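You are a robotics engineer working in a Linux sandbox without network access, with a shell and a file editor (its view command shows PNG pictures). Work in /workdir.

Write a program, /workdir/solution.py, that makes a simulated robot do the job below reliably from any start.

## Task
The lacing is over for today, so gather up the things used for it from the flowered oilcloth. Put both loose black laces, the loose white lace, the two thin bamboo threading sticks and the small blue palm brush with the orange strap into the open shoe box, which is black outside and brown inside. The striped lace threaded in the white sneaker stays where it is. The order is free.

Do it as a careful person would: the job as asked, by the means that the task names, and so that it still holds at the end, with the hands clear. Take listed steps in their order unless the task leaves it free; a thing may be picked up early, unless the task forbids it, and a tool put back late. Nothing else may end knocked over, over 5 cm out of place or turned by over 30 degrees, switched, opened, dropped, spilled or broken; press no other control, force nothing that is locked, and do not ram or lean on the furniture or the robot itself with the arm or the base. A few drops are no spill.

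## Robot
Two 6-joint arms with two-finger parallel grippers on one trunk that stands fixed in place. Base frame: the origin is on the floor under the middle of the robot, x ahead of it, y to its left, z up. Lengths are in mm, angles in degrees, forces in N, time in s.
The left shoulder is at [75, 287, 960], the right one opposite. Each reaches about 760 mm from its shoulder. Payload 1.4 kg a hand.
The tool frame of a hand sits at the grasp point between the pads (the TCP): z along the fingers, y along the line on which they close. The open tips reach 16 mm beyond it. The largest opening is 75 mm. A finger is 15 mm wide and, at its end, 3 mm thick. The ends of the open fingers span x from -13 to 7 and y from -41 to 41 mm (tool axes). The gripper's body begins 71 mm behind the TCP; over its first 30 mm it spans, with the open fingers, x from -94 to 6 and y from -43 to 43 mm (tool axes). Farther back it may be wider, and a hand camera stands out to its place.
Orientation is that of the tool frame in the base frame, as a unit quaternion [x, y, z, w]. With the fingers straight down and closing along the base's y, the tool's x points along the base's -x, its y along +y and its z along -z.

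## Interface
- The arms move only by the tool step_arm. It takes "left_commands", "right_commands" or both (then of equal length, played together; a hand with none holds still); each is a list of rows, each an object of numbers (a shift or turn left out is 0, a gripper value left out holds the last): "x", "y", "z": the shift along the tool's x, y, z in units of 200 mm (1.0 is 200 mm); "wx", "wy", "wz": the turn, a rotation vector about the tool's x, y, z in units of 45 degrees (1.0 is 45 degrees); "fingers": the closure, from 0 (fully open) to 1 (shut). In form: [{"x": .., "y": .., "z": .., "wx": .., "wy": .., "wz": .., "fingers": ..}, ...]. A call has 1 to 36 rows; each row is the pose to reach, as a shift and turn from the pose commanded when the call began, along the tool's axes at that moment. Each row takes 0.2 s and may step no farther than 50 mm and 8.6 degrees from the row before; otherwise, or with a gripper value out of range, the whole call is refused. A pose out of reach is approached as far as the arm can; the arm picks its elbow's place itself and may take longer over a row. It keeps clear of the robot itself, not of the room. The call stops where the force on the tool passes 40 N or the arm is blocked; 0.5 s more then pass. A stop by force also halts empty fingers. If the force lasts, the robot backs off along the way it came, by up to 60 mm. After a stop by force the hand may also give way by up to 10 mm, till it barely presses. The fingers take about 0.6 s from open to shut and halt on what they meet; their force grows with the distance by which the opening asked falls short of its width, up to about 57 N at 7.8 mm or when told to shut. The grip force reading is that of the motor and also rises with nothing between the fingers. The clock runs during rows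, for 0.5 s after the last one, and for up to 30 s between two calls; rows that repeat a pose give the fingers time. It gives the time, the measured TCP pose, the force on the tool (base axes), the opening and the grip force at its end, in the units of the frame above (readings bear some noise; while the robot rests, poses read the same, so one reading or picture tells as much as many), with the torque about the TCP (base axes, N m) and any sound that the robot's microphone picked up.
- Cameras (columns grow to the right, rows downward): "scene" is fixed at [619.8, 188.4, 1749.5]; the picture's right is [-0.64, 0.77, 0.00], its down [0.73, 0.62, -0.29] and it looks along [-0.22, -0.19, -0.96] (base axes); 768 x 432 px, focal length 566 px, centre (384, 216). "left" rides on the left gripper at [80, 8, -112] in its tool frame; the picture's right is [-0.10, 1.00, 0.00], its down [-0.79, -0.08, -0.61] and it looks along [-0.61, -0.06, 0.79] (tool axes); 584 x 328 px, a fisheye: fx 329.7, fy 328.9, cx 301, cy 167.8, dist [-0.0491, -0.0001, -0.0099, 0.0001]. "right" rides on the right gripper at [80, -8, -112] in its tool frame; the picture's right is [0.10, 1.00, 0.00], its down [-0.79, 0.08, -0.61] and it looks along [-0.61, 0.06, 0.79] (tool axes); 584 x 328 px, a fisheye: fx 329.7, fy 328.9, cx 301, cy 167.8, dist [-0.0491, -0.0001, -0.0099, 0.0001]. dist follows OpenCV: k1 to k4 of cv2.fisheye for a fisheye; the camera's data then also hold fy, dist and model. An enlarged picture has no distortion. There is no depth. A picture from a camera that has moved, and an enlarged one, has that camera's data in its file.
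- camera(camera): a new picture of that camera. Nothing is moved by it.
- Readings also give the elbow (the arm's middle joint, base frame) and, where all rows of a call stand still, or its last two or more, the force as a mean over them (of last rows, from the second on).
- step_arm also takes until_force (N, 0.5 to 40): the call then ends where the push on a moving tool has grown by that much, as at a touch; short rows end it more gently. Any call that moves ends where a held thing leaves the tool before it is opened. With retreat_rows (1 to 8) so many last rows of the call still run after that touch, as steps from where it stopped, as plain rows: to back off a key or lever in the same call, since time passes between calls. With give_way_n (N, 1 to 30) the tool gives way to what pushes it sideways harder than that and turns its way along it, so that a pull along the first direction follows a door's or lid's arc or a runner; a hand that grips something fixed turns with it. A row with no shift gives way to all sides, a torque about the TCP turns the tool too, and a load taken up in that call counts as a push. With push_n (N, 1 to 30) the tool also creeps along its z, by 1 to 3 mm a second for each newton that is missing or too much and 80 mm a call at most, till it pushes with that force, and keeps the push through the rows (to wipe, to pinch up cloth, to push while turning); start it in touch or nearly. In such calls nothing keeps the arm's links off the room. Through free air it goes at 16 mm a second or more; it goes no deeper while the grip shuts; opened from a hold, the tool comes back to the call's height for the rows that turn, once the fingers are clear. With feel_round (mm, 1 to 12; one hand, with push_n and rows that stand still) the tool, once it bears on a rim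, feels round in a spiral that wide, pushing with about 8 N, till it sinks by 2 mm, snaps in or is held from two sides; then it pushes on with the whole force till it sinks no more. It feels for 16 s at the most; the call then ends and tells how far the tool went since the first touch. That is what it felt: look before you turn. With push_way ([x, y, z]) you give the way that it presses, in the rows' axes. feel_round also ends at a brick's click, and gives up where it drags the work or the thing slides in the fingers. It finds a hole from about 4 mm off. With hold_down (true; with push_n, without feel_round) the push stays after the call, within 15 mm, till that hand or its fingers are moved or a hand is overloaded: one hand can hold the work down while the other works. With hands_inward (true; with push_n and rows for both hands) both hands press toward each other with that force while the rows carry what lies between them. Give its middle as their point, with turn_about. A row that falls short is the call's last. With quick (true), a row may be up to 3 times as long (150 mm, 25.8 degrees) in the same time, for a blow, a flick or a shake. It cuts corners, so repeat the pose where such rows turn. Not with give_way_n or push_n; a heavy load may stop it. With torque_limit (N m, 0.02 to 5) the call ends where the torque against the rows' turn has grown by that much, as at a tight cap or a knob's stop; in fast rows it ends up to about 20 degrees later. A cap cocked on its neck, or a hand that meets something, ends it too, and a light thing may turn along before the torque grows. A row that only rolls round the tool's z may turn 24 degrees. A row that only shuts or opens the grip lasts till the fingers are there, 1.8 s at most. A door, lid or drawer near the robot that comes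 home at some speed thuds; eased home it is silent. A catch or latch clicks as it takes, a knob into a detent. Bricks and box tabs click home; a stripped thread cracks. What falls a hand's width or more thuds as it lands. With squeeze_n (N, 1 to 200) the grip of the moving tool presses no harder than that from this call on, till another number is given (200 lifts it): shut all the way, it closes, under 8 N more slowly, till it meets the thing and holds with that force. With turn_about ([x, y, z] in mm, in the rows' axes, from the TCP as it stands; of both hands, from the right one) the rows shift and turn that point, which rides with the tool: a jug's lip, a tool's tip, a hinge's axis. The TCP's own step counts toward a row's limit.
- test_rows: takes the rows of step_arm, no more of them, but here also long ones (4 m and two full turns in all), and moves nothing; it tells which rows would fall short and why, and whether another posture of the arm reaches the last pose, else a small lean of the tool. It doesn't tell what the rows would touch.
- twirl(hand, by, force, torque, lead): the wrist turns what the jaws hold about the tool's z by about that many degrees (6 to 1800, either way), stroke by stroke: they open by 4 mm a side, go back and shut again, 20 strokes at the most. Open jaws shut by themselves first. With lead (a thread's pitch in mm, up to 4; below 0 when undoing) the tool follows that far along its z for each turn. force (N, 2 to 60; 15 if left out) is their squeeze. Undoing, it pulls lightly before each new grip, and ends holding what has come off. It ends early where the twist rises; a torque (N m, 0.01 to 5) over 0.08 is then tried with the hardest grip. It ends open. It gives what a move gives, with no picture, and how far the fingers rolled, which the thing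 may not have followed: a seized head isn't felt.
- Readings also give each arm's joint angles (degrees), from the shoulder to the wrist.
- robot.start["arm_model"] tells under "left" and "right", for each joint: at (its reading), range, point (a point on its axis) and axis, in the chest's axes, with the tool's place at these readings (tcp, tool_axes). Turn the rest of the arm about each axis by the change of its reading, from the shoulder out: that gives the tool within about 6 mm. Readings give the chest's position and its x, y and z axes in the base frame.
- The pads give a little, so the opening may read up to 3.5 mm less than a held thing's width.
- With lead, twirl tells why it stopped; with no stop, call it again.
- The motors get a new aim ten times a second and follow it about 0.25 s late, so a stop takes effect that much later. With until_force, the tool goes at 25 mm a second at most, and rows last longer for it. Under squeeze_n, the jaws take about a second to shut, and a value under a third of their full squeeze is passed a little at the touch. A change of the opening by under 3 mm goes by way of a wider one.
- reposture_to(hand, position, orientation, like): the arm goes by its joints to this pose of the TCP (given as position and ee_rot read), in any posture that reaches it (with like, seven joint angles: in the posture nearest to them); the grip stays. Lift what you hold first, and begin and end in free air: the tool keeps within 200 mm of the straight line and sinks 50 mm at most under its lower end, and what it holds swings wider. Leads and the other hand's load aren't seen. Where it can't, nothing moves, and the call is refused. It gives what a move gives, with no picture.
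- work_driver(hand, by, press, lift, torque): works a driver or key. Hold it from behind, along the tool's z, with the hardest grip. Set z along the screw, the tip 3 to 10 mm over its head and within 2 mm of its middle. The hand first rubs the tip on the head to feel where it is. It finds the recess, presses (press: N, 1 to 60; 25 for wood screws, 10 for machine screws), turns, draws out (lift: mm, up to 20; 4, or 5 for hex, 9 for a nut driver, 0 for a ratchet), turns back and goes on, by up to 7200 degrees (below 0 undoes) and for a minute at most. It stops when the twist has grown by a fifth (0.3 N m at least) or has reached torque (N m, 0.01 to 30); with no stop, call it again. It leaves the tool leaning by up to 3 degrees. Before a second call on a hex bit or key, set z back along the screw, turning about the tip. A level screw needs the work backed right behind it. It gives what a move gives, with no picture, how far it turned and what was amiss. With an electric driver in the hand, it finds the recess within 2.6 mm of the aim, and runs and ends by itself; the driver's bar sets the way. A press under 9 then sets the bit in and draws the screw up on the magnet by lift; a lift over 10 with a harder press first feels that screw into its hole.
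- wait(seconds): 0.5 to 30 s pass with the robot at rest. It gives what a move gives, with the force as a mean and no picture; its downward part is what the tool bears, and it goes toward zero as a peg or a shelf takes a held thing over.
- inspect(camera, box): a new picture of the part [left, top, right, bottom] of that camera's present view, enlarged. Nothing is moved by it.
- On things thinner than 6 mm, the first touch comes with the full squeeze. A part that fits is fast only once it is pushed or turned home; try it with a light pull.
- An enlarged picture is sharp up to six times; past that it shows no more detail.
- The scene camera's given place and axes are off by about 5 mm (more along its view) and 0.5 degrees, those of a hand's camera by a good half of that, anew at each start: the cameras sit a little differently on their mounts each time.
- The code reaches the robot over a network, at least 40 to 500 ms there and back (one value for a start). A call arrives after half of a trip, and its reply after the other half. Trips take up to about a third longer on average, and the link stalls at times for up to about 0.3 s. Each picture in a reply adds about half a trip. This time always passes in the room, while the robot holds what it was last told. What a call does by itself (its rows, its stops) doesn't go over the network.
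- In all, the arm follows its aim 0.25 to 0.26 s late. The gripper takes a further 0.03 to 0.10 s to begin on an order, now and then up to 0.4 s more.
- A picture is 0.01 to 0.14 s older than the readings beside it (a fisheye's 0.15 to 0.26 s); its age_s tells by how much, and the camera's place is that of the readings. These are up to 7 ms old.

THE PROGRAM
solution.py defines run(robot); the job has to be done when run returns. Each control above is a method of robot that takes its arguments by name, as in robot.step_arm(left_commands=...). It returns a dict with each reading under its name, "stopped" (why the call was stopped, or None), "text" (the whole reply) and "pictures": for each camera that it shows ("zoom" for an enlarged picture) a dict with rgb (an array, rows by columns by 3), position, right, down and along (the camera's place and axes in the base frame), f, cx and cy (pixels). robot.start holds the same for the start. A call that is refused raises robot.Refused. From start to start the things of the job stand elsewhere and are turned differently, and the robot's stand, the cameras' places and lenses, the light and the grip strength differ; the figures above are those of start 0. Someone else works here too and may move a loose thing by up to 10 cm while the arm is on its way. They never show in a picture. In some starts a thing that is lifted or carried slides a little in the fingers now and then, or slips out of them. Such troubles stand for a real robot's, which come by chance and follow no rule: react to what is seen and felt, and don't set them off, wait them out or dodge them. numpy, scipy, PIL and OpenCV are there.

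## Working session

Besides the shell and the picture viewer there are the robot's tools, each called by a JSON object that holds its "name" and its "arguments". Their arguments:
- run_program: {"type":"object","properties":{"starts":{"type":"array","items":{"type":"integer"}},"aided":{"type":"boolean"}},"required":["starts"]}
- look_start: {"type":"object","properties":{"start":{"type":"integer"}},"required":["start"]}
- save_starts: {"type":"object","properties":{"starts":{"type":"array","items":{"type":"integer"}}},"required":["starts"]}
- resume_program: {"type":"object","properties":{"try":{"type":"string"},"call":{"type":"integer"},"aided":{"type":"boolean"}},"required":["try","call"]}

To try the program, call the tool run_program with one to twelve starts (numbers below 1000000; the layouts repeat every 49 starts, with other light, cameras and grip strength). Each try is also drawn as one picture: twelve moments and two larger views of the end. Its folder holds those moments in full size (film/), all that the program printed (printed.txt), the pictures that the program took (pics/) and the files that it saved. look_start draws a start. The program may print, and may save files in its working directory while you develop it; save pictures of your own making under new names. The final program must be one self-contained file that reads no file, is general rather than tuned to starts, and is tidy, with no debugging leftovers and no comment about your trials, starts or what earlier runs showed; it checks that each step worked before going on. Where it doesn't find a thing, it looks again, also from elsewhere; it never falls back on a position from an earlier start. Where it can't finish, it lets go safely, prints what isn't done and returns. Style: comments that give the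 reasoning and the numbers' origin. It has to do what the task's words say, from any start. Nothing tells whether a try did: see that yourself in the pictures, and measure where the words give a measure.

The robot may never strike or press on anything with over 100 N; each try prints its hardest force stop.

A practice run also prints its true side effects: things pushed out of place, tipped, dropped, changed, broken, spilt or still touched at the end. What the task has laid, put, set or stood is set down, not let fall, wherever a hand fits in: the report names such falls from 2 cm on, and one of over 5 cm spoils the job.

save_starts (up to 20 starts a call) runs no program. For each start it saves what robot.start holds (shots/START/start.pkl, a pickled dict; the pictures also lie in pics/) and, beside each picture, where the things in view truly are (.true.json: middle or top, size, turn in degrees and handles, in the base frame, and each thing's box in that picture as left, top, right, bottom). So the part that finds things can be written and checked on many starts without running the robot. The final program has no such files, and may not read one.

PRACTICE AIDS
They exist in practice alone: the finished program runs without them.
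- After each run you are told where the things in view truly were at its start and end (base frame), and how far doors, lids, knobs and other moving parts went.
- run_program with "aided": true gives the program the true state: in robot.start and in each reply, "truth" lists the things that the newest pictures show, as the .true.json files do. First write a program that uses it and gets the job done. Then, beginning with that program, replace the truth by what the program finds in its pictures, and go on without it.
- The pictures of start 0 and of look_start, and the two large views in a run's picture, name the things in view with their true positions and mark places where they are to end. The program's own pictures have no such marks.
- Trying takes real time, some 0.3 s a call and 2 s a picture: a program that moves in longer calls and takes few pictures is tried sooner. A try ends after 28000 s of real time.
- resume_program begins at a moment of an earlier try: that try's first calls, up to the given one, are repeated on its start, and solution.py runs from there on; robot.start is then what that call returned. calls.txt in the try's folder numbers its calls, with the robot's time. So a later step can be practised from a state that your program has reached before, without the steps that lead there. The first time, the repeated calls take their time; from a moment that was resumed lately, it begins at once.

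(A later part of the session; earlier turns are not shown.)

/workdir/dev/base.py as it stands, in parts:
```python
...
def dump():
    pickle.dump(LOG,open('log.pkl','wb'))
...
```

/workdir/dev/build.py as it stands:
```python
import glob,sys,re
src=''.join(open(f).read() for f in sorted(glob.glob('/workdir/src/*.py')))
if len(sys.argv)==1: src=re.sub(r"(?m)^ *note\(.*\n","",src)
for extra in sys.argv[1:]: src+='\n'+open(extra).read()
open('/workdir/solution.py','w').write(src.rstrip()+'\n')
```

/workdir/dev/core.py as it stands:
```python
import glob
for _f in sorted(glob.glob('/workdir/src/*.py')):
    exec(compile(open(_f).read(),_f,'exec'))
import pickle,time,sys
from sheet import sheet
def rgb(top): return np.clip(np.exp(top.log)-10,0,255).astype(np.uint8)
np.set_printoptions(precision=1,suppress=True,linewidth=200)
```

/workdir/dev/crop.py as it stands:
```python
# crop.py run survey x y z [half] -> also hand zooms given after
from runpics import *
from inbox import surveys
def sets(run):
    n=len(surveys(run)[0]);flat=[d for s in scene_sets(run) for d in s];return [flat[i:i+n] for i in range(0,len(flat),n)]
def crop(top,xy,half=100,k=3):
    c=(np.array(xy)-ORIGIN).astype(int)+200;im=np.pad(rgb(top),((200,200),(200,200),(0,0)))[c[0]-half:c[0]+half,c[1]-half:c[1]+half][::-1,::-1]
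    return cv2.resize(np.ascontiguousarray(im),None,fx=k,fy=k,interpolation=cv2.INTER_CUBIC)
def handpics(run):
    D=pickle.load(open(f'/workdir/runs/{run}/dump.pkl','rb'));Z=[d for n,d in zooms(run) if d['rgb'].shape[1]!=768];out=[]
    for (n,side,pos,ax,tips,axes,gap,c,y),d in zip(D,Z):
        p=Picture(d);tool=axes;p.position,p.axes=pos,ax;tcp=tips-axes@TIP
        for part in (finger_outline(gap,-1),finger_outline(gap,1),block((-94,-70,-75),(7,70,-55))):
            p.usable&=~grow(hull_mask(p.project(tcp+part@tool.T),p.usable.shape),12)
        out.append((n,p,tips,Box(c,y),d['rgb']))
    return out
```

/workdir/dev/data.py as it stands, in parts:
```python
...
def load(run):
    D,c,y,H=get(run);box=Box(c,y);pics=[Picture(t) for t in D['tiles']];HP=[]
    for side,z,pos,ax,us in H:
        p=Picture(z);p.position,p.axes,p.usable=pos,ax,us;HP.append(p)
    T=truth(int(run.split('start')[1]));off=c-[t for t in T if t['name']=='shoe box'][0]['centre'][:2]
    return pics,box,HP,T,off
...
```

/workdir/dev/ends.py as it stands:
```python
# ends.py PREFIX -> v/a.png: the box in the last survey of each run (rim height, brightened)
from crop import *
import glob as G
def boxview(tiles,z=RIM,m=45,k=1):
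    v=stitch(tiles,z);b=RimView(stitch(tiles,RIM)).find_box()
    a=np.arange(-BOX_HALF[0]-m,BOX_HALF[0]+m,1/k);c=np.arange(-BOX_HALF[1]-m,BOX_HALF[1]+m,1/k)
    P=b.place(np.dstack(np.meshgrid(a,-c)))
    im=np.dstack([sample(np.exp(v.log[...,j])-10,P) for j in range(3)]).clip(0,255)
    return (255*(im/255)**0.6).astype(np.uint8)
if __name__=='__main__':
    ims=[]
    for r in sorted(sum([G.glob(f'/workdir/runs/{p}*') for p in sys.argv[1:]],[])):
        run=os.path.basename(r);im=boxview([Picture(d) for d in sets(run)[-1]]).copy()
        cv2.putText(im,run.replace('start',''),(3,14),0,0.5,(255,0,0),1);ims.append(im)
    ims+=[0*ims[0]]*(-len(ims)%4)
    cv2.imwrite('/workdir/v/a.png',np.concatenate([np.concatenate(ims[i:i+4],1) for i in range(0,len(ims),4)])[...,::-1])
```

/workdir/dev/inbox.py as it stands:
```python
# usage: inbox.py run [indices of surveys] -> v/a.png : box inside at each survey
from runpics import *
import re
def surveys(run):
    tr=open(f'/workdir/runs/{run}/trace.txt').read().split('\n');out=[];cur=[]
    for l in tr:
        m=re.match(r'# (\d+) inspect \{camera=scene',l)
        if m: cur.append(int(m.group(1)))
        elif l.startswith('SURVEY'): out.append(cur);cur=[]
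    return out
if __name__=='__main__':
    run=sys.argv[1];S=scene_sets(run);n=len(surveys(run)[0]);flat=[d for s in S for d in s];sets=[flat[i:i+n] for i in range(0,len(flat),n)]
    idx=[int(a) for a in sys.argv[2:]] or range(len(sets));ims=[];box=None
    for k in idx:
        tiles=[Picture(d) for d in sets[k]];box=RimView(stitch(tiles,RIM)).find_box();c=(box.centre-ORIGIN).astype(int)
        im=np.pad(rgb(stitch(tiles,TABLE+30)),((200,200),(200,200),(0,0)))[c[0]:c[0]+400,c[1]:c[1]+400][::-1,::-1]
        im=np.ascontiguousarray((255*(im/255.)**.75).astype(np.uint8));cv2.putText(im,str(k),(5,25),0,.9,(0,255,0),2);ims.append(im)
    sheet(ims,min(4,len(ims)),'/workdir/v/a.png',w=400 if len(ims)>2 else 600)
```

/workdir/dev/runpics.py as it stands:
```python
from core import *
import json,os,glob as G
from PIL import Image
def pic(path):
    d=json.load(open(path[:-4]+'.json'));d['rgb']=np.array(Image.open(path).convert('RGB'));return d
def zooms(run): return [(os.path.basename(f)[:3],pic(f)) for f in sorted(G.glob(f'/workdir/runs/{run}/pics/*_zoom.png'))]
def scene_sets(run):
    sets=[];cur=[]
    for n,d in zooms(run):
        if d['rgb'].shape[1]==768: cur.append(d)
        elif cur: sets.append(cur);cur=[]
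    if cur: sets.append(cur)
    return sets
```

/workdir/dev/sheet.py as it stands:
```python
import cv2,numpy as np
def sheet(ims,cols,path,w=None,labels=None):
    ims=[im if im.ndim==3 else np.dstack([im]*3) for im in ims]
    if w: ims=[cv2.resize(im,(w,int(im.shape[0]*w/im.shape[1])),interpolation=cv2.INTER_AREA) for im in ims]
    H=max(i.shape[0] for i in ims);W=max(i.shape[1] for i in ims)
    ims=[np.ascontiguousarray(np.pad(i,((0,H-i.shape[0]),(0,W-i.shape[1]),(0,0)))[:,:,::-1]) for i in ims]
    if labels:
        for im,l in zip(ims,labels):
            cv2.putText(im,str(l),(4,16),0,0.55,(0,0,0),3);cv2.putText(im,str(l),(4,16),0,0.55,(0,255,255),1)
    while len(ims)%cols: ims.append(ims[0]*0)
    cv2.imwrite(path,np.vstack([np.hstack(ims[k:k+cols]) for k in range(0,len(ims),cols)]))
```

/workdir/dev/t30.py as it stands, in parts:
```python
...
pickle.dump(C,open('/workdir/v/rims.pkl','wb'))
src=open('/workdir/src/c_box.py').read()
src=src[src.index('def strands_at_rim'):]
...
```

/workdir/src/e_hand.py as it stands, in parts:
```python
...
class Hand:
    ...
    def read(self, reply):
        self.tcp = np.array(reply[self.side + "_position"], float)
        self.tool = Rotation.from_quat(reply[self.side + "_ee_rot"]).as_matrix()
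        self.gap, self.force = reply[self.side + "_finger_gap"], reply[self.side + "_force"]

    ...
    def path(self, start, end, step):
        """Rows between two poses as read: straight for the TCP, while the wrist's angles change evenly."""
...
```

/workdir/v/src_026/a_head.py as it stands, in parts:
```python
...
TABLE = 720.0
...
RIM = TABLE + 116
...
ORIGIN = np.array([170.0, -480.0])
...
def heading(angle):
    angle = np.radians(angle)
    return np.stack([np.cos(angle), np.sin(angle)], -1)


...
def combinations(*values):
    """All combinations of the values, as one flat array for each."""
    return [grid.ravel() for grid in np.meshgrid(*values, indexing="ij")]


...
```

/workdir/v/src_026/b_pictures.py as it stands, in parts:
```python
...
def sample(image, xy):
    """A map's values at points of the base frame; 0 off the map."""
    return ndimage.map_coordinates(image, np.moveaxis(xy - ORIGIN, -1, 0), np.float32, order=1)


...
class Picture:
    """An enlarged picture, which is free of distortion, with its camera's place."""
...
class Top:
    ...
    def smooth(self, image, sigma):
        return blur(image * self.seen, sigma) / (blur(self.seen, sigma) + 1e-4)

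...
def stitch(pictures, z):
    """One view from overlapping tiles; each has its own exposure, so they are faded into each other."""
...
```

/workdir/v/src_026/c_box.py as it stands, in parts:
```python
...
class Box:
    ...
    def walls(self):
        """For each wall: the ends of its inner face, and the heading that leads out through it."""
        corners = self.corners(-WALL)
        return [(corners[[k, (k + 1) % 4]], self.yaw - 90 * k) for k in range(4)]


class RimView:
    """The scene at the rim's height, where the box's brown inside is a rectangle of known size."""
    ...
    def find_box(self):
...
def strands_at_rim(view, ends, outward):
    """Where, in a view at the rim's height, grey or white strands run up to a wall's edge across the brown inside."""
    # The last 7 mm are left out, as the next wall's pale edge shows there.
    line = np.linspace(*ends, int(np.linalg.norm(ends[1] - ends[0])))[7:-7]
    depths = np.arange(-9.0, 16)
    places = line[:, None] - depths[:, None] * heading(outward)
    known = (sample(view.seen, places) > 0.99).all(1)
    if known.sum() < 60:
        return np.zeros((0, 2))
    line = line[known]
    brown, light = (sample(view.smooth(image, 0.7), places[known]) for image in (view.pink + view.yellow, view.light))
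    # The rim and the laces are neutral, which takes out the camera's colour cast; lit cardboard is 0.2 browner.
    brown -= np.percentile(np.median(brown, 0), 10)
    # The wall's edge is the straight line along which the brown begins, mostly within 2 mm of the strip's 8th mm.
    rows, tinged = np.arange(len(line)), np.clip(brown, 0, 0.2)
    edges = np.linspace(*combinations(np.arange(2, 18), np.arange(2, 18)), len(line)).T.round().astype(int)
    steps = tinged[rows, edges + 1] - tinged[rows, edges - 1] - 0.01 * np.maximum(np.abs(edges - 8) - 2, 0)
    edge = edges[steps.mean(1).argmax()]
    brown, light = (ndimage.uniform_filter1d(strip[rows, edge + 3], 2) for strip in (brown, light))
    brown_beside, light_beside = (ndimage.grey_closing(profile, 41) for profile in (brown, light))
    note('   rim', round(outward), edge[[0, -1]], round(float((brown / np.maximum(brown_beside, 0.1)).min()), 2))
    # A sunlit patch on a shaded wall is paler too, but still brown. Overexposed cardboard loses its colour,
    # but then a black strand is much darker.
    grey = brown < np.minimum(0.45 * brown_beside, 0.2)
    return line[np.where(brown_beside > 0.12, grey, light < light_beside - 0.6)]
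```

```bash
cd /workdir/dev && cat > t38.py <<'E'
# cache the rim strips of the surveys
from crop import *
import multiprocessing as mp, glob as G
def job(run):
    out=[];S=sets(run)
    for k in sorted({1,len(S)//2,len(S)-2,len(S)-1}):
        if k<0 or k>=len(S) or len(S[k])<3: continue
        tiles=[Picture(d) for d in S[k]];v=stitch(tiles,RIM);b=RimView(v).find_box()
        if b is None: continue
        br,li=v.smooth(v.pink+v.yellow,0.7),v.smooth(v.light,0.7)
        for ends,o in b.walls():
            line=np.linspace(*ends,int(np.linalg.norm(ends[1]-ends[0])))[7:-7];pl=line[:,None]-np.arange(-9.,16)[:,None]*heading(o)
            known=(sample(v.seen,pl)>0.99).all(1)
            if known.sum()<60: continue
            face=(ends[0]-v.eye[:2])@heading(o)*(RIM-TABLE)/(v.eye[2]-RIM)
            im=np.dstack([sample(np.exp(v.log[...,j])-10,pl[known]) for j in range(3)]).clip(0,255).astype(np.uint8)
            out.append((run,k,len(S),round(o),face,sample(br,pl[known]),sample(li,pl[known]),im))
    return out
if __name__=='__main__':
    runs=[os.path.basename(r) for p in ('014','015','022','023','024','025','026','027','028') for r in sorted(G.glob(f'/workdir/runs/{p}_*'))]
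    with mp.Pool(2) as p: res=sum(p.map(job,runs),[])
    pickle.dump(res,open('/workdir/v/strips.pkl','wb'));print(len(runs),len(res))
E
time OMP_NUM_THREADS=1 timeout 570 python3 t38.py
cat > t39.py <<'E'
from core import *
res=pickle.load(open('/workdir/v/strips.pkl','rb'))
def f(brown,light,w):
    brown=brown-np.percentile(np.median(brown,0),10)
    rows,tinged=np.arange(len(brown)),np.clip(brown,0,0.2)
    edges=np.linspace(*combinations(np.arange(2,18),np.arange(2,18)),len(brown)).T.round().astype(int)
    steps=tinged[rows,edges+1]-tinged[rows,edges-1]-0.01*np.maximum(np.abs(edges-8)-2,0)+w*np.clip(light[rows,edges+1]-light[rows,edges-1],0,1)
    edge=edges[steps.mean(1).argmax()]
    b,l=(ndimage.uniform_filter1d(s[rows,edge+3],2) for s in (brown,light));B,L=(ndimage.grey_closing(p,41) for p in (b,l))
    return int(np.where(B>0.12,b<np.minimum(0.45*B,0.2),l<L-0.6).sum()),tuple(map(int,edge[[0,-1]]))
n=0;ims=[]
for r in res:
    a,b=f(r[5],r[6],0),f(r[5],r[6],0.1);n+=a[0]>1
    if (a[0]>1)!=(b[0]>1) or (b[0]>1 and r[0]>'02' and r[4]>10):
        print(r[:4],round(r[4]),a,b);im=np.zeros((28,300,3),np.uint8);im[:25,:len(r[7])]=(255*(r[7]/255)**0.6).transpose(1,0,2);ims.append(im)
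print('old positives',n)
cv2.imwrite('/workdir/v/a.png',cv2.resize(np.concatenate(ims[:20]),None,fx=2,fy=2)[...,::-1])
E
python3 t39.py
```

```text
104 1664
('022_start25', 5, 11, 85) 22 (3, (8, 7)) (3, (8, 7))
('024_start50', 7, 9, -87) 12 (3, (7, 6)) (0, (7, 7))
('024_start61', 6, 8, -3) -12 (3, (7, 7)) (0, (6, 7))
('024_start61', 7, 8, -3) -12 (2, (7, 7)) (0, (6, 7))
('028_start111', 1, 12, -86) 18 (3, (2, 9)) (3, (2, 9))
old positives 151
real	3m11.893s
user	5m46.137s
sys	0m11.898s
```

```bash
cd /workdir/dev && sed -i 's/steps=tinged.*/steps=np.maximum(tinged[rows,edges+1]-tinged[rows,edges-1],w*np.clip(light[rows,edges+1]-light[rows,edges-1],-9,1) if w else -9)-0.01*np.maximum(np.abs(edges-8)-2,0)/; s/f(r\[5\],r\[6\],0.1)/f(r[5],r[6],0.12)/' t39.py && python3 t39.py
```

```text
('014_start2', 6, 8, -89) -19 (0, (7, 7)) (3, (7, 8))
('014_start2', 7, 8, -89) -19 (0, (7, 7)) (7, (7, 8))
('022_start25', 5, 11, 85) 22 (3, (8, 7)) (3, (8, 7))
('024_start50', 7, 9, -87) 12 (3, (7, 6)) (0, (8, 7))
('025_start75', 3, 7, -90) 4 (10, (9, 8)) (0, (7, 7))
('025_start75', 5, 7, -90) 4 (8, (8, 8)) (0, (7, 7))
('025_start75', 6, 7, -90) 4 (9, (9, 8)) (0, (7, 7))
('028_start111', 1, 12, -86) 18 (3, (2, 9)) (0, (10, 10))
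old positives 151
```

View /workdir/v/a.png

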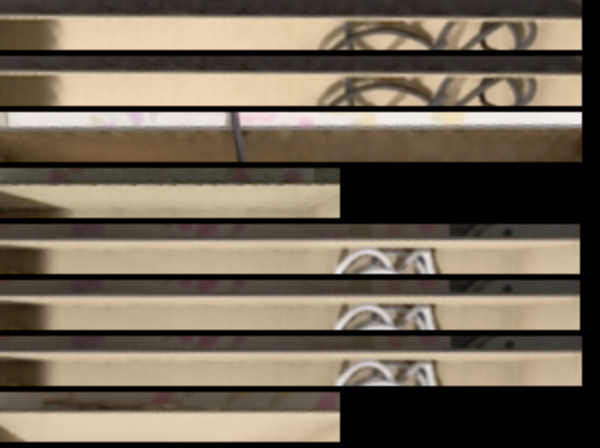

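```bash
cd /workdir && python3 - <<'E'
def sub(f,a,b,n=1):
    s=open(f).read(); assert s.count(a)==n,(f,a,s.count(a)); open(f,'w').write(s.replace(a,b))
f='src/c_box.py'
sub(f,'''    # The wall's edge is the straight line along which the brown begins, mostly within 2 mm of the strip's 8th mm.
''','''    # The wall's edge is the straight line along which the brown begins, or the brightness where it is overexposed.
    # It mostly lies within 2 mm of the strip's 8th mm.
''')
sub(f,'''    steps = tinged[rows, edges + 1] - tinged[rows, edges - 1] - 0.01 * np.maximum(np.abs(edges - 8) - 2, 0)
''','''    browner, brighter = (strip[rows, edges + 1] - strip[rows, edges - 1] for strip in (tinged, light))
    steps = np.maximum(browner, 0.12 * np.minimum(brighter, 1)) - 0.01 * np.maximum(np.abs(edges - 8) - 2, 0)
''')
E
grep -v 'inspect' runs/028_start120/trace.txt | grep -B12 -A6 'SETBACK' | cut -c1-140; cd dev; python3 build.py x_log.py
```

```text
# 311 camera {camera=scene}
  box 0.74 (0.93 [-1.1 -1.8])
# 312 t=541.4 r 4 d [-24.    1.2  36.3] -> (301.9 152.4 841.5) F (0.6 -2.3 2.1) gap 18.1 0 
~ r [-0.6  2.5  4.9] [0.8 0.2 0.1] at [301.9 152.4 841.5]
# 313 t=542.4 r 2 d [-8.2  3.6 11.1] -> (300.5 147.5 824.5) F (-0.8 -5.3 0.6) gap 18.1 0.1 
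  located [10.2  6.6 -1.  -3.3 -1.1  0. ] tips [320.6 153.2 811. ]
  lies bamboo stick 0.51 1 eye 960
# 315 t=544.6 r 3 d [-18.8  -0.7  32. ] -> (302.6 150.7 790.6) F (-0.9 -4.6 1.7) gap 18.1 0 
  located [ 9.7  6.4 -1.2 -3.4 -1.1  0. ] tips [322.3 156.2 776.9]
  lies bamboo stick 0.56 1 eye 927
# 317 t=546.7 r 3 d [-17.8   2.6  27.7] -> (302.9 150.8 781.3) F (-1.2 -2.6 2.7) gap 18.1 0.1 
! 317  (right hand out of reach, approached as far as the arm can: row 2 (row 2: the arm would meet the robot's body; short by 15.0 mm and 0
SETBACK the right arm stopped: short of its goal
# 318 t=549.9 r 13 d [  74.2   -1.8 -110.8] -> (303.6 147.3 900.4) F (-0.6 -1 -1.6) gap 18.1 0.1 
~ r [  0.7  -3.5 -14.3] [-1.3  0.4 -0.5] at [303.6 147.3 900.4]
# 319 t=557.8 r 36 d [ -20.5  461.  -118. ] -> (205.1 -308.9 992.8) F (1.5 1.1 1.8) gap 18.1 0.1 
# 320 t=562.0 r 18 d [  32.6 -126.9   -6.9] -> (172.1 -435.5 1012.2) F (0.2 2 -0.8) gap 18.1 0 
~ r [-6.9 -0.4 -4.9] [-0.2  0.2 -0.5] at [ 172.1 -435.5 1012.2]
SURVEY box [458.   25.9] -0.12
```

{"name": "run_program", "arguments": {"starts": [121,122,123,124,125,126,127,128,129,130,131,132]}}

```text
start 121: the program ran to its end; ended at 999 s after 441 calls; force stops 0; side effects: none; picture: runs/030_start121/film.png
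truly, at the start (base frame, mm): black lace middle [420.0, 271.0, 725.0]; shoe box middle [532.0, -4.0, 778.0], turned 89.0 degrees; black lace middle [545.0, 275.0, 725.0]; bamboo lacing stick middle [469.0, -182.0, 722.0], turned -2.0 degrees; short bamboo stick middle [388.0, 108.0, 722.0], turned 76.0 degrees; white lace middle [419.0, -253.0, 727.0]; blue palm brush middle [557.0, -246.0, 734.0], turned 165.0 degrees
truly, at the end (base frame, mm): black lace middle [532.0, -84.0, 732.0]; shoe box middle [531.0, -4.0, 778.0], turned 89.0 degrees; black lace middle [534.0, -82.0, 736.0]; bamboo lacing stick middle [550.0, -75.0, 744.0], turned 116.0 degrees; short bamboo stick middle [388.0, 108.0, 722.0], turned 76.0 degrees; white lace middle [588.0, -105.0, 730.0]; blue palm brush middle [525.0, 24.0, 738.0], turned -107.0 degrees
Trying again: the right arm stopped: short of its goal.
Not known to be in the box: 1 x bamboo stick

start 122: the program ran to its end; ended at 534 s after 338 calls; force stops 0; side effects: none; picture: runs/030_start122/film.png
truly, at the start (base frame, mm): black lace middle [320.0, 221.0, 725.0]; shoe box middle [377.0, -42.0, 778.0], turned -166.0 degrees; black lace middle [445.0, 225.0, 725.0]; bamboo lacing stick middle [360.0, -215.0, 722.0], turned -180.0 degrees; short bamboo stick middle [374.0, 114.0, 722.0], turned -172.0 degrees; white lace middle [319.0, -302.0, 727.0]; blue palm brush middle [559.0, -342.0, 735.0], turned -165.0 degrees
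truly, at the end (base frame, mm): black lace middle [296.0, -56.0, 735.0]; shoe box middle [377.0, -42.0, 778.0], turned -166.0 degrees; black lace middle [318.0, -90.0, 739.0]; bamboo lacing stick middle [316.0, 34.0, 726.0], turned -168.0 degrees; short bamboo stick middle [312.0, -94.0, 734.0], turned -152.0 degrees; white lace middle [276.0, -65.0, 729.0]; blue palm brush middle [393.0, -38.0, 738.0], turned -168.0 degrees
All six things are in the box.

start 123: the program ran to its end; ended at 617 s after 392 calls; force stops 0; side effects: none; picture: runs/030_start123/film.png
truly, at the start (base frame, mm): black lace middle [370.0, 271.0, 725.0]; shoe box middle [447.0, -25.0, 778.0], turned -5.0 degrees; black lace middle [495.0, 275.0, 725.0]; bamboo lacing stick middle [410.0, -165.0, 722.0], turned -180.0 degrees; short bamboo stick middle [388.0, 159.0, 722.0], turned -173.0 degrees; white lace middle [369.0, -253.0, 727.0]; blue palm brush middle [530.0, -284.0, 734.0], turned 5.0 degrees
truly, at the end (base frame, mm): black lace middle [374.0, 4.0, 733.0]; shoe box middle [447.0, -25.0, 778.0], turned -5.0 degrees; black lace middle [415.0, 5.0, 734.0]; bamboo lacing stick middle [430.0, -69.0, 730.0], turned 176.0 degrees; short bamboo stick middle [367.0, -52.0, 726.0], turned -156.0 degrees; white lace middle [382.0, 29.0, 730.0]; blue palm brush middle [504.0, -29.0, 738.0], turned -5.0 degrees
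Trying again: the blue palm brush has been moved.
All six things are in the box.

start 124: the program ran to its end; ended at 717 s after 412 calls; force stops 0; side effects: none; picture: runs/030_start124/film.png
truly, at the start (base frame, mm): black lace middle [370.0, 271.0, 725.0]; shoe box middle [415.0, 10.0, 778.0], turned -180.0 degrees; black lace middle [495.0, 275.0, 725.0]; bamboo lacing stick middle [462.0, -119.0, 722.0], turned -9.0 degrees; short bamboo stick middle [389.0, 198.0, 722.0], turned 13.0 degrees; white lace middle [369.0, -252.0, 727.0]; blue palm brush middle [482.0, -287.0, 734.0], turned -62.0 degrees
truly, at the end (base frame, mm): black lace middle [483.0, 29.0, 735.0]; shoe box middle [415.0, 10.0, 778.0], turned 180.0 degrees; black lace middle [489.0, -12.0, 738.0]; bamboo lacing stick middle [463.0, 87.0, 726.0], turned -6.0 degrees; short bamboo stick middle [339.0, -42.0, 726.0], turned -1.0 degrees; white lace middle [488.0, 24.0, 729.0]; blue palm brush middle [401.0, 12.0, 738.0], turned -179.0 degrees
Trying again: the bamboo stick has been moved.
Trying again: the left hand's camera does not find the cloth's print.
Trying again: the right hand's camera does not find the cloth's print.
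Trying again: the left hand's camera does not find the cloth's print.
Not known to be in the box: 1 x lace over the rim

start 125: the program ran to its end; ended at 599 s after 358 calls; force stops 0; side effects: none; picture: runs/030_start125/film.png
truly, at the start (base frame, mm): black lace middle [370.0, 271.0, 725.0]; shoe box middle [454.0, -44.0, 778.0], turned -171.0 degrees; black lace middle [495.0, 275.0, 725.0]; bamboo lacing stick middle [409.0, -199.0, 722.0], turned 7.0 degrees; short bamboo stick middle [385.0, 185.0, 722.0], turned 25.0 degrees; white lace middle [369.0, -253.0, 727.0]; blue palm brush middle [575.0, -281.0, 735.0], turned -136.0 degrees
truly, at the end (base frame, mm): black lace middle [381.0, -46.0, 735.0]; shoe box middle [454.0, -44.0, 778.0], turned -171.0 degrees; black lace middle [382.0, -35.0, 737.0]; bamboo lacing stick middle [431.0, -90.0, 726.0], turned 8.0 degrees; short bamboo stick middle [378.0, -38.0, 742.0], turned 5.0 degrees; white lace middle [376.0, -65.0, 730.0]; blue palm brush middle [481.0, -42.0, 738.0], turned -172.0 degrees
Trying again: the bamboo stick has been moved.
All six things are in the box.

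start 126: the program ran to its end; ended at 513 s after 336 calls; force stops 0; side effects: none; picture: runs/030_start126/film.png
truly, at the start (base frame, mm): black lace middle [370.0, 221.0, 725.0]; shoe box middle [439.0, 7.0, 778.0], turned -173.0 degrees; black lace middle [495.0, 225.0, 725.0]; bamboo lacing stick middle [404.0, -169.0, 722.0], turned -175.0 degrees; short bamboo stick middle [380.0, 125.0, 722.0], turned -180.0 degrees; white lace middle [369.0, -302.0, 727.0]; blue palm brush middle [463.0, -267.0, 734.0], turned -72.0 degrees
truly, at the end (base frame, mm): black lace middle [519.0, -19.0, 732.0]; shoe box middle [439.0, 7.0, 778.0], turned -173.0 degrees; black lace middle [527.0, 4.0, 736.0]; bamboo lacing stick middle [481.0, 70.0, 726.0], turned 175.0 degrees; short bamboo stick middle [483.0, -11.0, 742.0], turned -168.0 degrees; white lace middle [508.0, -1.0, 730.0]; blue palm brush middle [407.0, 1.0, 738.0], turned -171.0 degrees
All six things are in the box.

start 127: the program ran to its end; ended at 745 s after 371 calls; force stops 0; side effects: none; picture: runs/030_start127/film.png
truly, at the start (base frame, mm): black lace middle [370.0, 321.0, 725.0]; shoe box middle [439.0, 29.0, 778.0], turned -159.0 degrees; black lace middle [495.0, 325.0, 725.0]; bamboo lacing stick middle [439.0, -140.0, 722.0], turned 1.0 degrees; short bamboo stick middle [450.0, 220.0, 722.0], turned -179.0 degrees; white lace middle [369.0, -202.0, 727.0]; blue palm brush middle [583.0, -237.0, 735.0], turned 71.0 degrees
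truly, at the end (base frame, mm): black lace middle [457.0, 45.0, 733.0]; shoe box middle [439.0, 29.0, 778.0], turned -159.0 degrees; black lace middle [485.0, 14.0, 732.0]; bamboo lacing stick middle [401.0, 85.0, 726.0], turned 5.0 degrees; short bamboo stick middle [470.0, -3.0, 734.0], turned -147.0 degrees; white lace middle [443.0, 59.0, 730.0]; blue palm brush middle [375.0, 35.0, 738.0], turned 112.0 degrees
Trying again: the bamboo stick has been moved.
All six things are in the box.

start 128: the program ran to its end; ended at 639 s after 390 calls; force stops 0; side effects: none; picture: runs/030_start128/film.png
truly, at the start (base frame, mm): black lace middle [370.0, 271.0, 725.0]; shoe box middle [444.0, 61.0, 778.0], turned 4.0 degrees; black lace middle [495.0, 275.0, 725.0]; bamboo lacing stick middle [389.0, -103.0, 722.0], turned 2.0 degrees; short bamboo stick middle [380.0, 175.0, 722.0], turned -180.0 degrees; white lace middle [369.0, -252.0, 727.0]; blue palm brush middle [546.0, -190.0, 735.0], turned -125.0 degrees
truly, at the end (base frame, mm): black lace middle [516.0, 94.0, 729.0]; shoe box middle [444.0, 61.0, 778.0], turned 4.0 degrees; black lace middle [495.0, 110.0, 734.0]; bamboo lacing stick middle [470.0, 55.0, 726.0], turned 153.0 degrees; short bamboo stick middle [529.0, 103.0, 743.0], turned 42.0 degrees; white lace middle [335.0, 99.0, 733.0]; blue palm brush middle [384.0, 28.0, 738.0], turned -89.0 degrees
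Trying again: the right hand's camera does not find the cloth's print.
All six things are in the box.

start 129: the program ran to its end; ended at 722 s after 458 calls; force stops 0; side effects: none; picture: runs/030_start129/film.png
truly, at the start (base frame, mm): black lace middle [320.0, 271.0, 725.0]; shoe box middle [361.0, 43.0, 778.0], turned -1.0 degrees; black lace middle [445.0, 275.0, 725.0]; bamboo lacing stick middle [460.0, -158.0, 722.0], turned -153.0 degrees; short bamboo stick middle [346.0, 181.0, 722.0], turned 27.0 degrees; white lace middle [319.0, -252.0, 727.0]; blue palm brush middle [526.0, -289.0, 735.0], turned -107.0 degrees
truly, at the end (base frame, mm): black lace middle [459.0, 74.0, 734.0]; shoe box middle [361.0, 43.0, 778.0], turned -1.0 degrees; black lace middle [432.0, 86.0, 739.0]; bamboo lacing stick middle [436.0, 20.0, 726.0], turned -45.0 degrees; short bamboo stick middle [397.0, -9.0, 726.0], turned -1.0 degrees; white lace middle [465.0, 25.0, 732.0]; blue palm brush middle [346.0, 40.0, 738.0], turned 180.0 degrees
Trying again: the bamboo stick has been moved.
Trying again: the bamboo stick has been moved.
Trying again: the bamboo stick has been moved.
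Trying again: the fingers missed the bamboo stick.
Trying again: the bamboo stick has been moved.
All six things are in the box.

start 130: the program ran to its end; ended at 725 s after 368 calls; force stops 0; side effects: none; picture: runs/030_start130/film.png
truly, at the start (base frame, mm): black lace middle [420.0, 271.0, 725.0]; shoe box middle [484.0, -4.0, 778.0], turned 166.0 degrees; black lace middle [545.0, 275.0, 725.0]; bamboo lacing stick middle [557.0, -168.0, 722.0], turned 164.0 degrees; short bamboo stick middle [443.0, 157.0, 722.0], turned 5.0 degrees; white lace middle [419.0, -253.0, 727.0]; blue palm brush middle [614.0, -257.0, 734.0], turned 108.0 degrees
truly, at the end (base frame, mm): black lace middle [521.0, 13.0, 729.0]; shoe box middle [484.0, -4.0, 778.0], turned 166.0 degrees; black lace middle [494.0, 25.0, 736.0]; bamboo lacing stick middle [510.0, -58.0, 726.0], turned 165.0 degrees; short bamboo stick middle [458.0, -50.0, 726.0], turned -12.0 degrees; white lace middle [575.0, -23.0, 732.0]; blue palm brush middle [424.0, 52.0, 738.0], turned -73.0 degrees
All six things are in the box.

start 131: the program ran to its end; ended at 698 s after 374 calls; force stops 0; side effects: none; picture: runs/030_start131/film.png
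truly, at the start (base frame, mm): black lace middle [320.0, 221.0, 725.0]; shoe box middle [397.0, -56.0, 778.0], turned -174.0 degrees; black lace middle [445.0, 225.0, 725.0]; bamboo lacing stick middle [348.0, -199.0, 722.0], turned -174.0 degrees; short bamboo stick middle [371.0, 82.0, 722.0], turned 172.0 degrees; white lace middle [319.0, -303.0, 727.0]; blue palm brush middle [474.0, -256.0, 734.0], turned 107.0 degrees
truly, at the end (base frame, mm): black lace middle [302.0, -28.0, 733.0]; shoe box middle [397.0, -56.0, 778.0], turned -174.0 degrees; black lace middle [461.0, 1.0, 740.0]; bamboo lacing stick middle [425.0, -108.0, 726.0], turned -173.0 degrees; short bamboo stick middle [498.0, -79.0, 726.0], turned 138.0 degrees; white lace middle [463.0, -12.0, 732.0]; blue palm brush middle [385.0, -61.0, 738.0], turned 7.0 degrees
Trying again: the blue palm brush has been moved.
All six things are in the box.

start 132: the program ran to its end; ended at 582 s after 334 calls; force stops 0; side effects: none; picture: runs/030_start132/film.png
truly, at the start (base frame, mm): black lace middle [420.0, 321.0, 725.0]; shoe box middle [465.0, 60.0, 778.0], turned -180.0 degrees; black lace middle [545.0, 325.0, 725.0]; bamboo lacing stick middle [446.0, -104.0, 722.0], turned -163.0 degrees; short bamboo stick middle [388.0, 201.0, 722.0], turned 153.0 degrees; white lace middle [419.0, -202.0, 727.0]; blue palm brush middle [640.0, -159.0, 735.0], turned 137.0 degrees
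truly, at the end (base frame, mm): black lace middle [412.0, 58.0, 731.0]; shoe box middle [465.0, 60.0, 778.0], turned -180.0 degrees; black lace middle [415.0, 34.0, 736.0]; bamboo lacing stick middle [480.0, 72.0, 726.0], turned 180.0 degrees; short bamboo stick middle [515.0, 0.0, 732.0], turned 165.0 degrees; white lace middle [458.0, 8.0, 730.0]; blue palm brush middle [538.0, 49.0, 740.0], turned 175.0 degrees
All six things are in the box.
```

```bash
cd /workdir/dev && python3 ends.py 030; cd ..; echo 121; grep 'FETCH\|SETBACK\|things\|^!\|  view' runs/030_start121/trace.txt | sed 's/{hand.*floor/{/' | cut -c1-260 | awk '{print substr($0,1,260)}' | head -42
```

```text
121
  things ((blue palm brush [ 567.3 -253.6] 3411 True 84 0) (white lace [ 429.3 -256.1] 1827 True 0 0) (black lace [542.5 259.4] 3132 True 0 0) (black lace [415.2 277.9] 2427 True 0 0) (bamboo stick [ 476.3 -186.6] 509 True 167 110.4) (bamboo stick [398.1 114.8
FETCH blue palm brush [ 567.3 -253.6] {=722.05} None
  things ((white lace [ 429.2 -256.3] 1808 True 0 0) (black lace [542.4 259.3] 3141 True 0 0) (black lace [415.2 277.9] 2423 True 0 0) (bamboo stick [ 476.5 -186.6] 504 True 166 111.5) (bamboo stick [398.  114.6] 204 False 66 50.09))
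FETCH white lace [ 429.2 -256.3] {=720} None
  things ((black lace [542.5 259.6] 3145 True 0 0) (black lace [415.2 278. ] 2424 True 0 0) (bamboo stick [ 476.5 -186.6] 509 True 167 113.7) (bamboo stick [398.  114.7] 206 False 66 50.5))
FETCH black lace [415.2 278. ] {=720} None
  things ((black lace [552.4 261.4] 2856 True 0 0) (bamboo stick [ 476.  -186.6] 509 True 167 112.03) (bamboo stick [398.  114.4] 211 False 68 51.75))
FETCH black lace [552.4 261.4] {=720} None
  things ((bamboo stick [ 476.5 -186.6] 505 True 166 112.74) (bamboo stick [398.1 114.9] 210 False 68 51.85))
FETCH bamboo stick [ 476.5 -186.6] None ({=721.39} [ -1.8 -52. ])
  things ((bamboo stick [ 445.7 -273.3] 455 True 149 129.99) (bamboo stick [398.1 114.9] 211 False 68 51.92))
FETCH bamboo stick [ 445.7 -273.3] {=720} None
SETBACK held the right arm stopped: short of its goal
  things ((bamboo stick [398.1 115. ] 211 False 68 50.03))
  view [398.1 115.  720. ] 75.8 {=912.67}
  things ((bamboo stick [398.4 116. ] 195 False 64 47.58))
  view [398.4 116.  720. ] 75.84 {=912.67}
  things ((bamboo stick [398.3 115.8] 202 False 66 49.32))
  view [ 476.5 -186.6  720. ] -1.97 {=909.84}
  things ()
  view [541.8 172.9 720. ] 179.34 {=909.84}
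  things ()
  view [ 537.6 -188.   720. ] 179.34 {=909.84}
  things ()
  view [418.3 -86.2 720. ] 89.34 {=909.84}
  things ()
  view [420.1  73.8 720. ] 89.34 {=909.84}
  things ((bamboo stick [398.3 116. ] 202 False 66 45.47))
  view [398.3 116.  720. ] 75.83 {=912.67}
  things ((bamboo stick [398.3 115.7] 204 False 66 48.69))
  view [661.1  71.1 720. ] 89.34 None
  view [659.3 -88.9 720. ] 89.34 None
  view [ 451.4 -262.5  720. ] 0 {=912.67}
  things ()
  view [ 650.2 -262.5  720. ] 0 {=918.12}
  things ()
  view [451.4 266.5 720. ] 0 {=912.67}
  things ((bamboo stick [394.4 100.2] 208 False 66 53.16))
  view [394.4 100.2 720. ] 75.83 {=912.67}
  things ()
  view [650.2 266.5 720. ] 0 {=916.78}
  things ()
```

View /workdir/v/a.png

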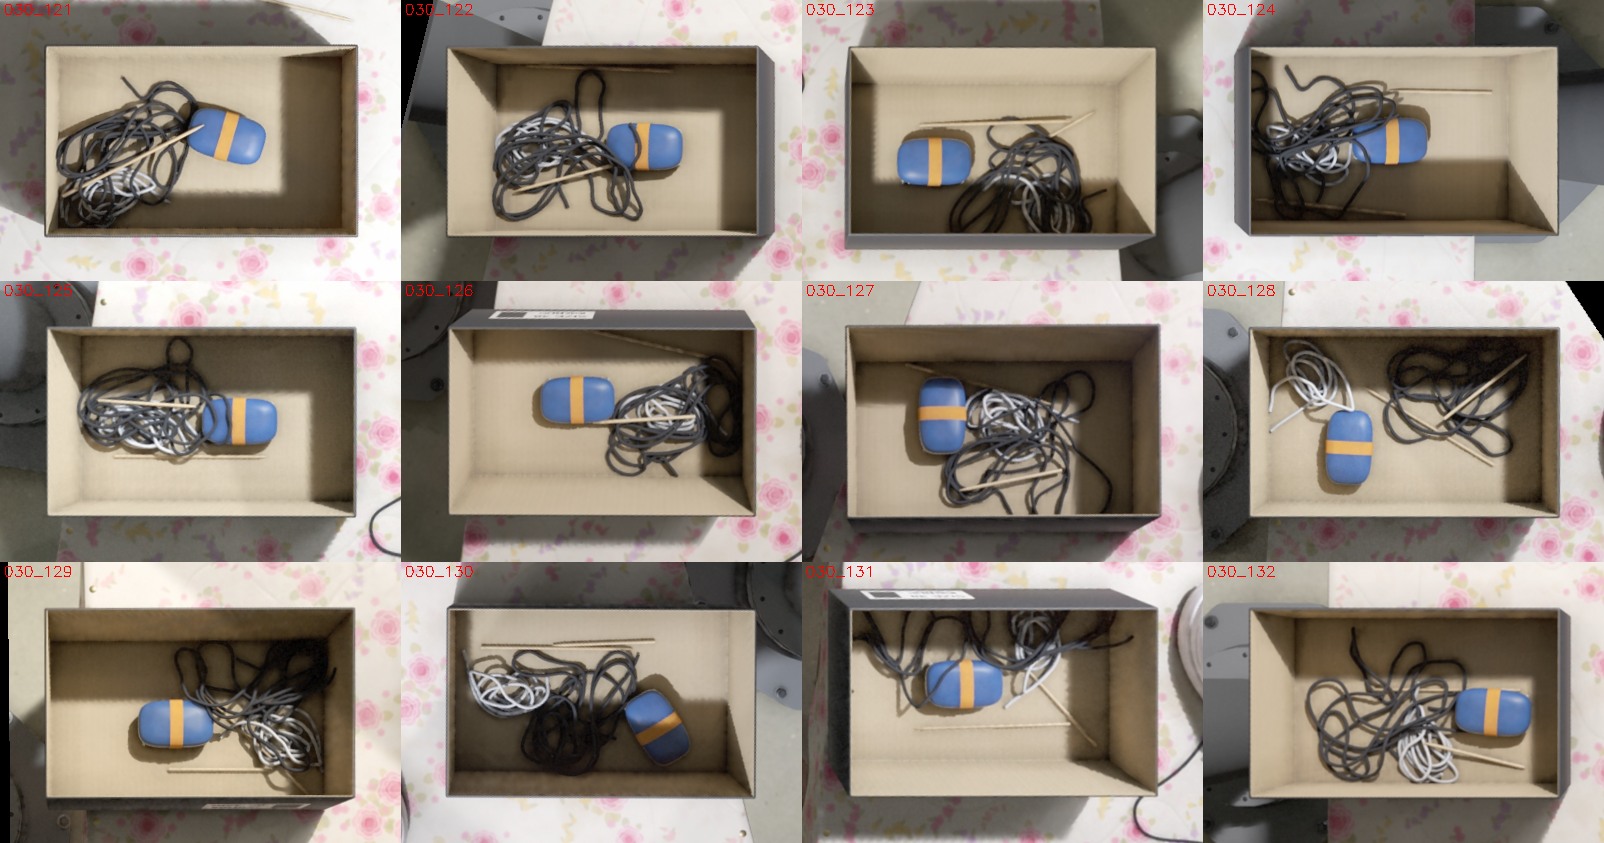

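```bash
cd /workdir/dev && cat crop.py | head -30; cat > t40.py <<'E'
from crop import *
ims=[]
def show(v,c,r=90):
    i,j=(np.array(c)-ORIGIN).astype(int);s=np.s_[i-r:i+r,j-r:j+r]
    a=rgb(v)[s];y=np.clip((v.smooth(v.yellow,1)[s]-np.median(v.yellow[s]))*900+90,0,255)
    return cv2.resize(np.concatenate([a,np.dstack([y]*3).astype(np.uint8)],0),None,fx=2,fy=2)
v=stitch([Picture(d) for d in sets('030_start121')[-1]],TABLE+2);ims.append(show(v,(398,115)))
v=stitch([Picture(d) for d in sets('030_start129')[1]],TABLE+2);ims.append(show(v,(346,181)))
cv2.imwrite('/workdir/v/a.png',np.concatenate(ims,1)[...,::-1])
E
python3 t40.py; cd ..; echo 129;  grep 'FETCH\|SETBACK\|lies\|  down' runs/030_start129/trace.txt | sed 's/{hand.*floor/{/' | cut -c1-100 | head -44; echo 124; grep 'FETCH\|SETBACK\|tails\|  view\|None tips' runs/030_start124/trace.txt | cut -c1-130 | tail -22
```

```text
# crop.py run survey x y z [half] -> also hand zooms given after
from runpics import *
from inbox import surveys
def sets(run):
    n=len(surveys(run)[0]);flat=[d for s in scene_sets(run) for d in s];return [flat[i:i+n] for i in range(0,len(flat),n)]
def crop(top,xy,half=100,k=3):
    c=(np.array(xy)-ORIGIN).astype(int)+200;im=np.pad(rgb(top),((200,200),(200,200),(0,0)))[c[0]-half:c[0]+half,c[1]-half:c[1]+half][::-1,::-1]
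    return cv2.resize(np.ascontiguousarray(im),None,fx=k,fy=k,interpolation=cv2.INTER_CUBIC)
def handpics(run):
    D=pickle.load(open(f'/workdir/runs/{run}/dump.pkl','rb'));Z=[d for n,d in zooms(run) if d['rgb'].shape[1]!=768];out=[]
    for (n,side,pos,ax,tips,axes,gap,c,y),d in zip(D,Z):
        p=Picture(d);tool=axes;p.position,p.axes=pos,ax;tcp=tips-axes@TIP
        for part in (finger_outline(gap,-1),finger_outline(gap,1),block((-94,-70,-75),(7,70,-55))):
            p.usable&=~grow(hull_mask(p.project(tcp+part@tool.T),p.usable.shape),12)
        out.append((n,p,tips,Box(c,y),d['rgb']))
    return out
129
FETCH blue palm brush [ 527.6 -287.5] {=720} None
  lies blue palm brush 1 1 eye 934
  lies blue palm brush 1 1 eye 896
  lies blue palm brush 1 0.99 eye 869
  down True [ 526.4 -287.6  721. ] [ 527.7 -287.5  720. ] 720.35
FETCH bamboo stick [ 461.1 -157.3] {=720} None
  lies bamboo stick 0.71 1 eye 940
  lies bamboo stick 0.59 1 eye 898
  lies bamboo stick 0.5 1 eye 869
  down True [ 461.7 -157.   720.8] [ 461.1 -157.3  720. ] 720.84
FETCH white lace [ 321.6 -253.8] {=720} None
  lies white lace 1 0.99 eye 937
  lies white lace 1 0.99 eye 900
  lies white lace 0.98 0.94 eye 868
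  down True [ 323.5 -254.1  720.8] [ 323.6 -254.3  720. ] 720.54
FETCH black lace [311.8 274.7] {=720} None
  lies black lace 0.99 1 eye 937
  lies black lace 0.95 0.99 eye 900
  lies black lace 0.91 0.99 eye 868
  down True [320.4 272.8 721.3] [320.  272.5 720. ] 721.18
FETCH bamboo stick [244.7 229.5] {=720} None
  lies bamboo stick 0.67 0.57 eye 938
SETBACK the bamboo stick has been moved
FETCH black lace [444.  267.2] {=720} None
  lies black lace 0.99 0.97 eye 937
  lies black lace 0.93 0.99 eye 897
  lies black lace 0.87 1 eye 868
  down True [443.  273.1 720.7] [445.5 273.  720. ] 720.05
FETCH bamboo stick [244.6 232.2] {=720} None
  lies bamboo stick 0.74 0.54 eye 939
SETBACK the bamboo stick has been moved
FETCH bamboo stick [244.7 230.1] {=720} None
  lies bamboo stick 0.54 0.68 eye 936
  lies bamboo stick 0.4 0.43 eye 898
SETBACK the bamboo stick has been moved
FETCH bamboo stick [244.6 231.6] {=720} None
  lies bamboo stick 0.81 0.59 eye 937
  lies bamboo stick 0.61 0.64 eye 896
  lies bamboo stick 0.48 0.49 eye 867
  down True [244.9 243.3 719.6] [244.2 243.6 720. ] 719.49
SETBACK the fingers missed the bamboo stick
FETCH bamboo stick [244.7 229. ] {=721.04} None
  lies bamboo stick 1 0.49 eye 923
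  lies bamboo stick 0.77 0.6 eye 882
124
  located None tips [595.2  -1.9 957.6]
SETBACK the left hand's camera does not find the cloth's print
  view [565.9  -2.6 836. ] 89.91 {hand=right tips=[532.3 -28.6 951.7] gap=75 cost=34.56 yaw=300 pitch=-15 lean=20 floor=966.99}
  located None tips [533.5 -32.5 954.6]
  tails ([565.9  -2.6])
FETCH lace over the rim [565.9  -2.6] {hand=right tips=[587.8 -24.6 824. ] gap=75 cost=79.5 yaw=-0.09 pitch=35 lean=0 floor=827.44
  located None tips [593.1 -26.8 863.6]
  located None tips [594.9 -25.6 915.4]
  located None tips [595.6 -26.5 960.1]
SETBACK the right hand's camera does not find the cloth's print
  view [565.9  -2.5 836. ] 89.92 {hand=right tips=[532.4 -28.6 951.7] gap=75 cost=34.56 yaw=300 pitch=-15 lean=20 floor=966.99}
  located None tips [532.7 -32.3 954.9]
  tails ([565.9  -2.5])
FETCH lace over the rim [565.9  -2.5] {hand=left tips=[587.9  19.4 824. ] gap=75 cost=83 yaw=-0.08 pitch=40 lean=0 floor=827.86} N
  located None tips [595.9  21.3 877. ]
  located None tips [595.2  21.1 910.7]
  located None tips [595.7  20.5 962.5]
SETBACK the left hand's camera does not find the cloth's print
  view [566.   -2.1 836. ] 89.92 {hand=right tips=[532.4 -28.1 951.7] gap=75 cost=34.56 yaw=300 pitch=-15 lean=20 floor=966.99}
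  located None tips [533.  -32.2 954.3]
  tails ([565.9  -2.1])
FETCH bamboo stick [386.7 194.1] {hand=left tips=[386.7 194.1 720. ] gap=18 cost=0 yaw=12.65 pitch=0 lean=0 floor=720} None
```

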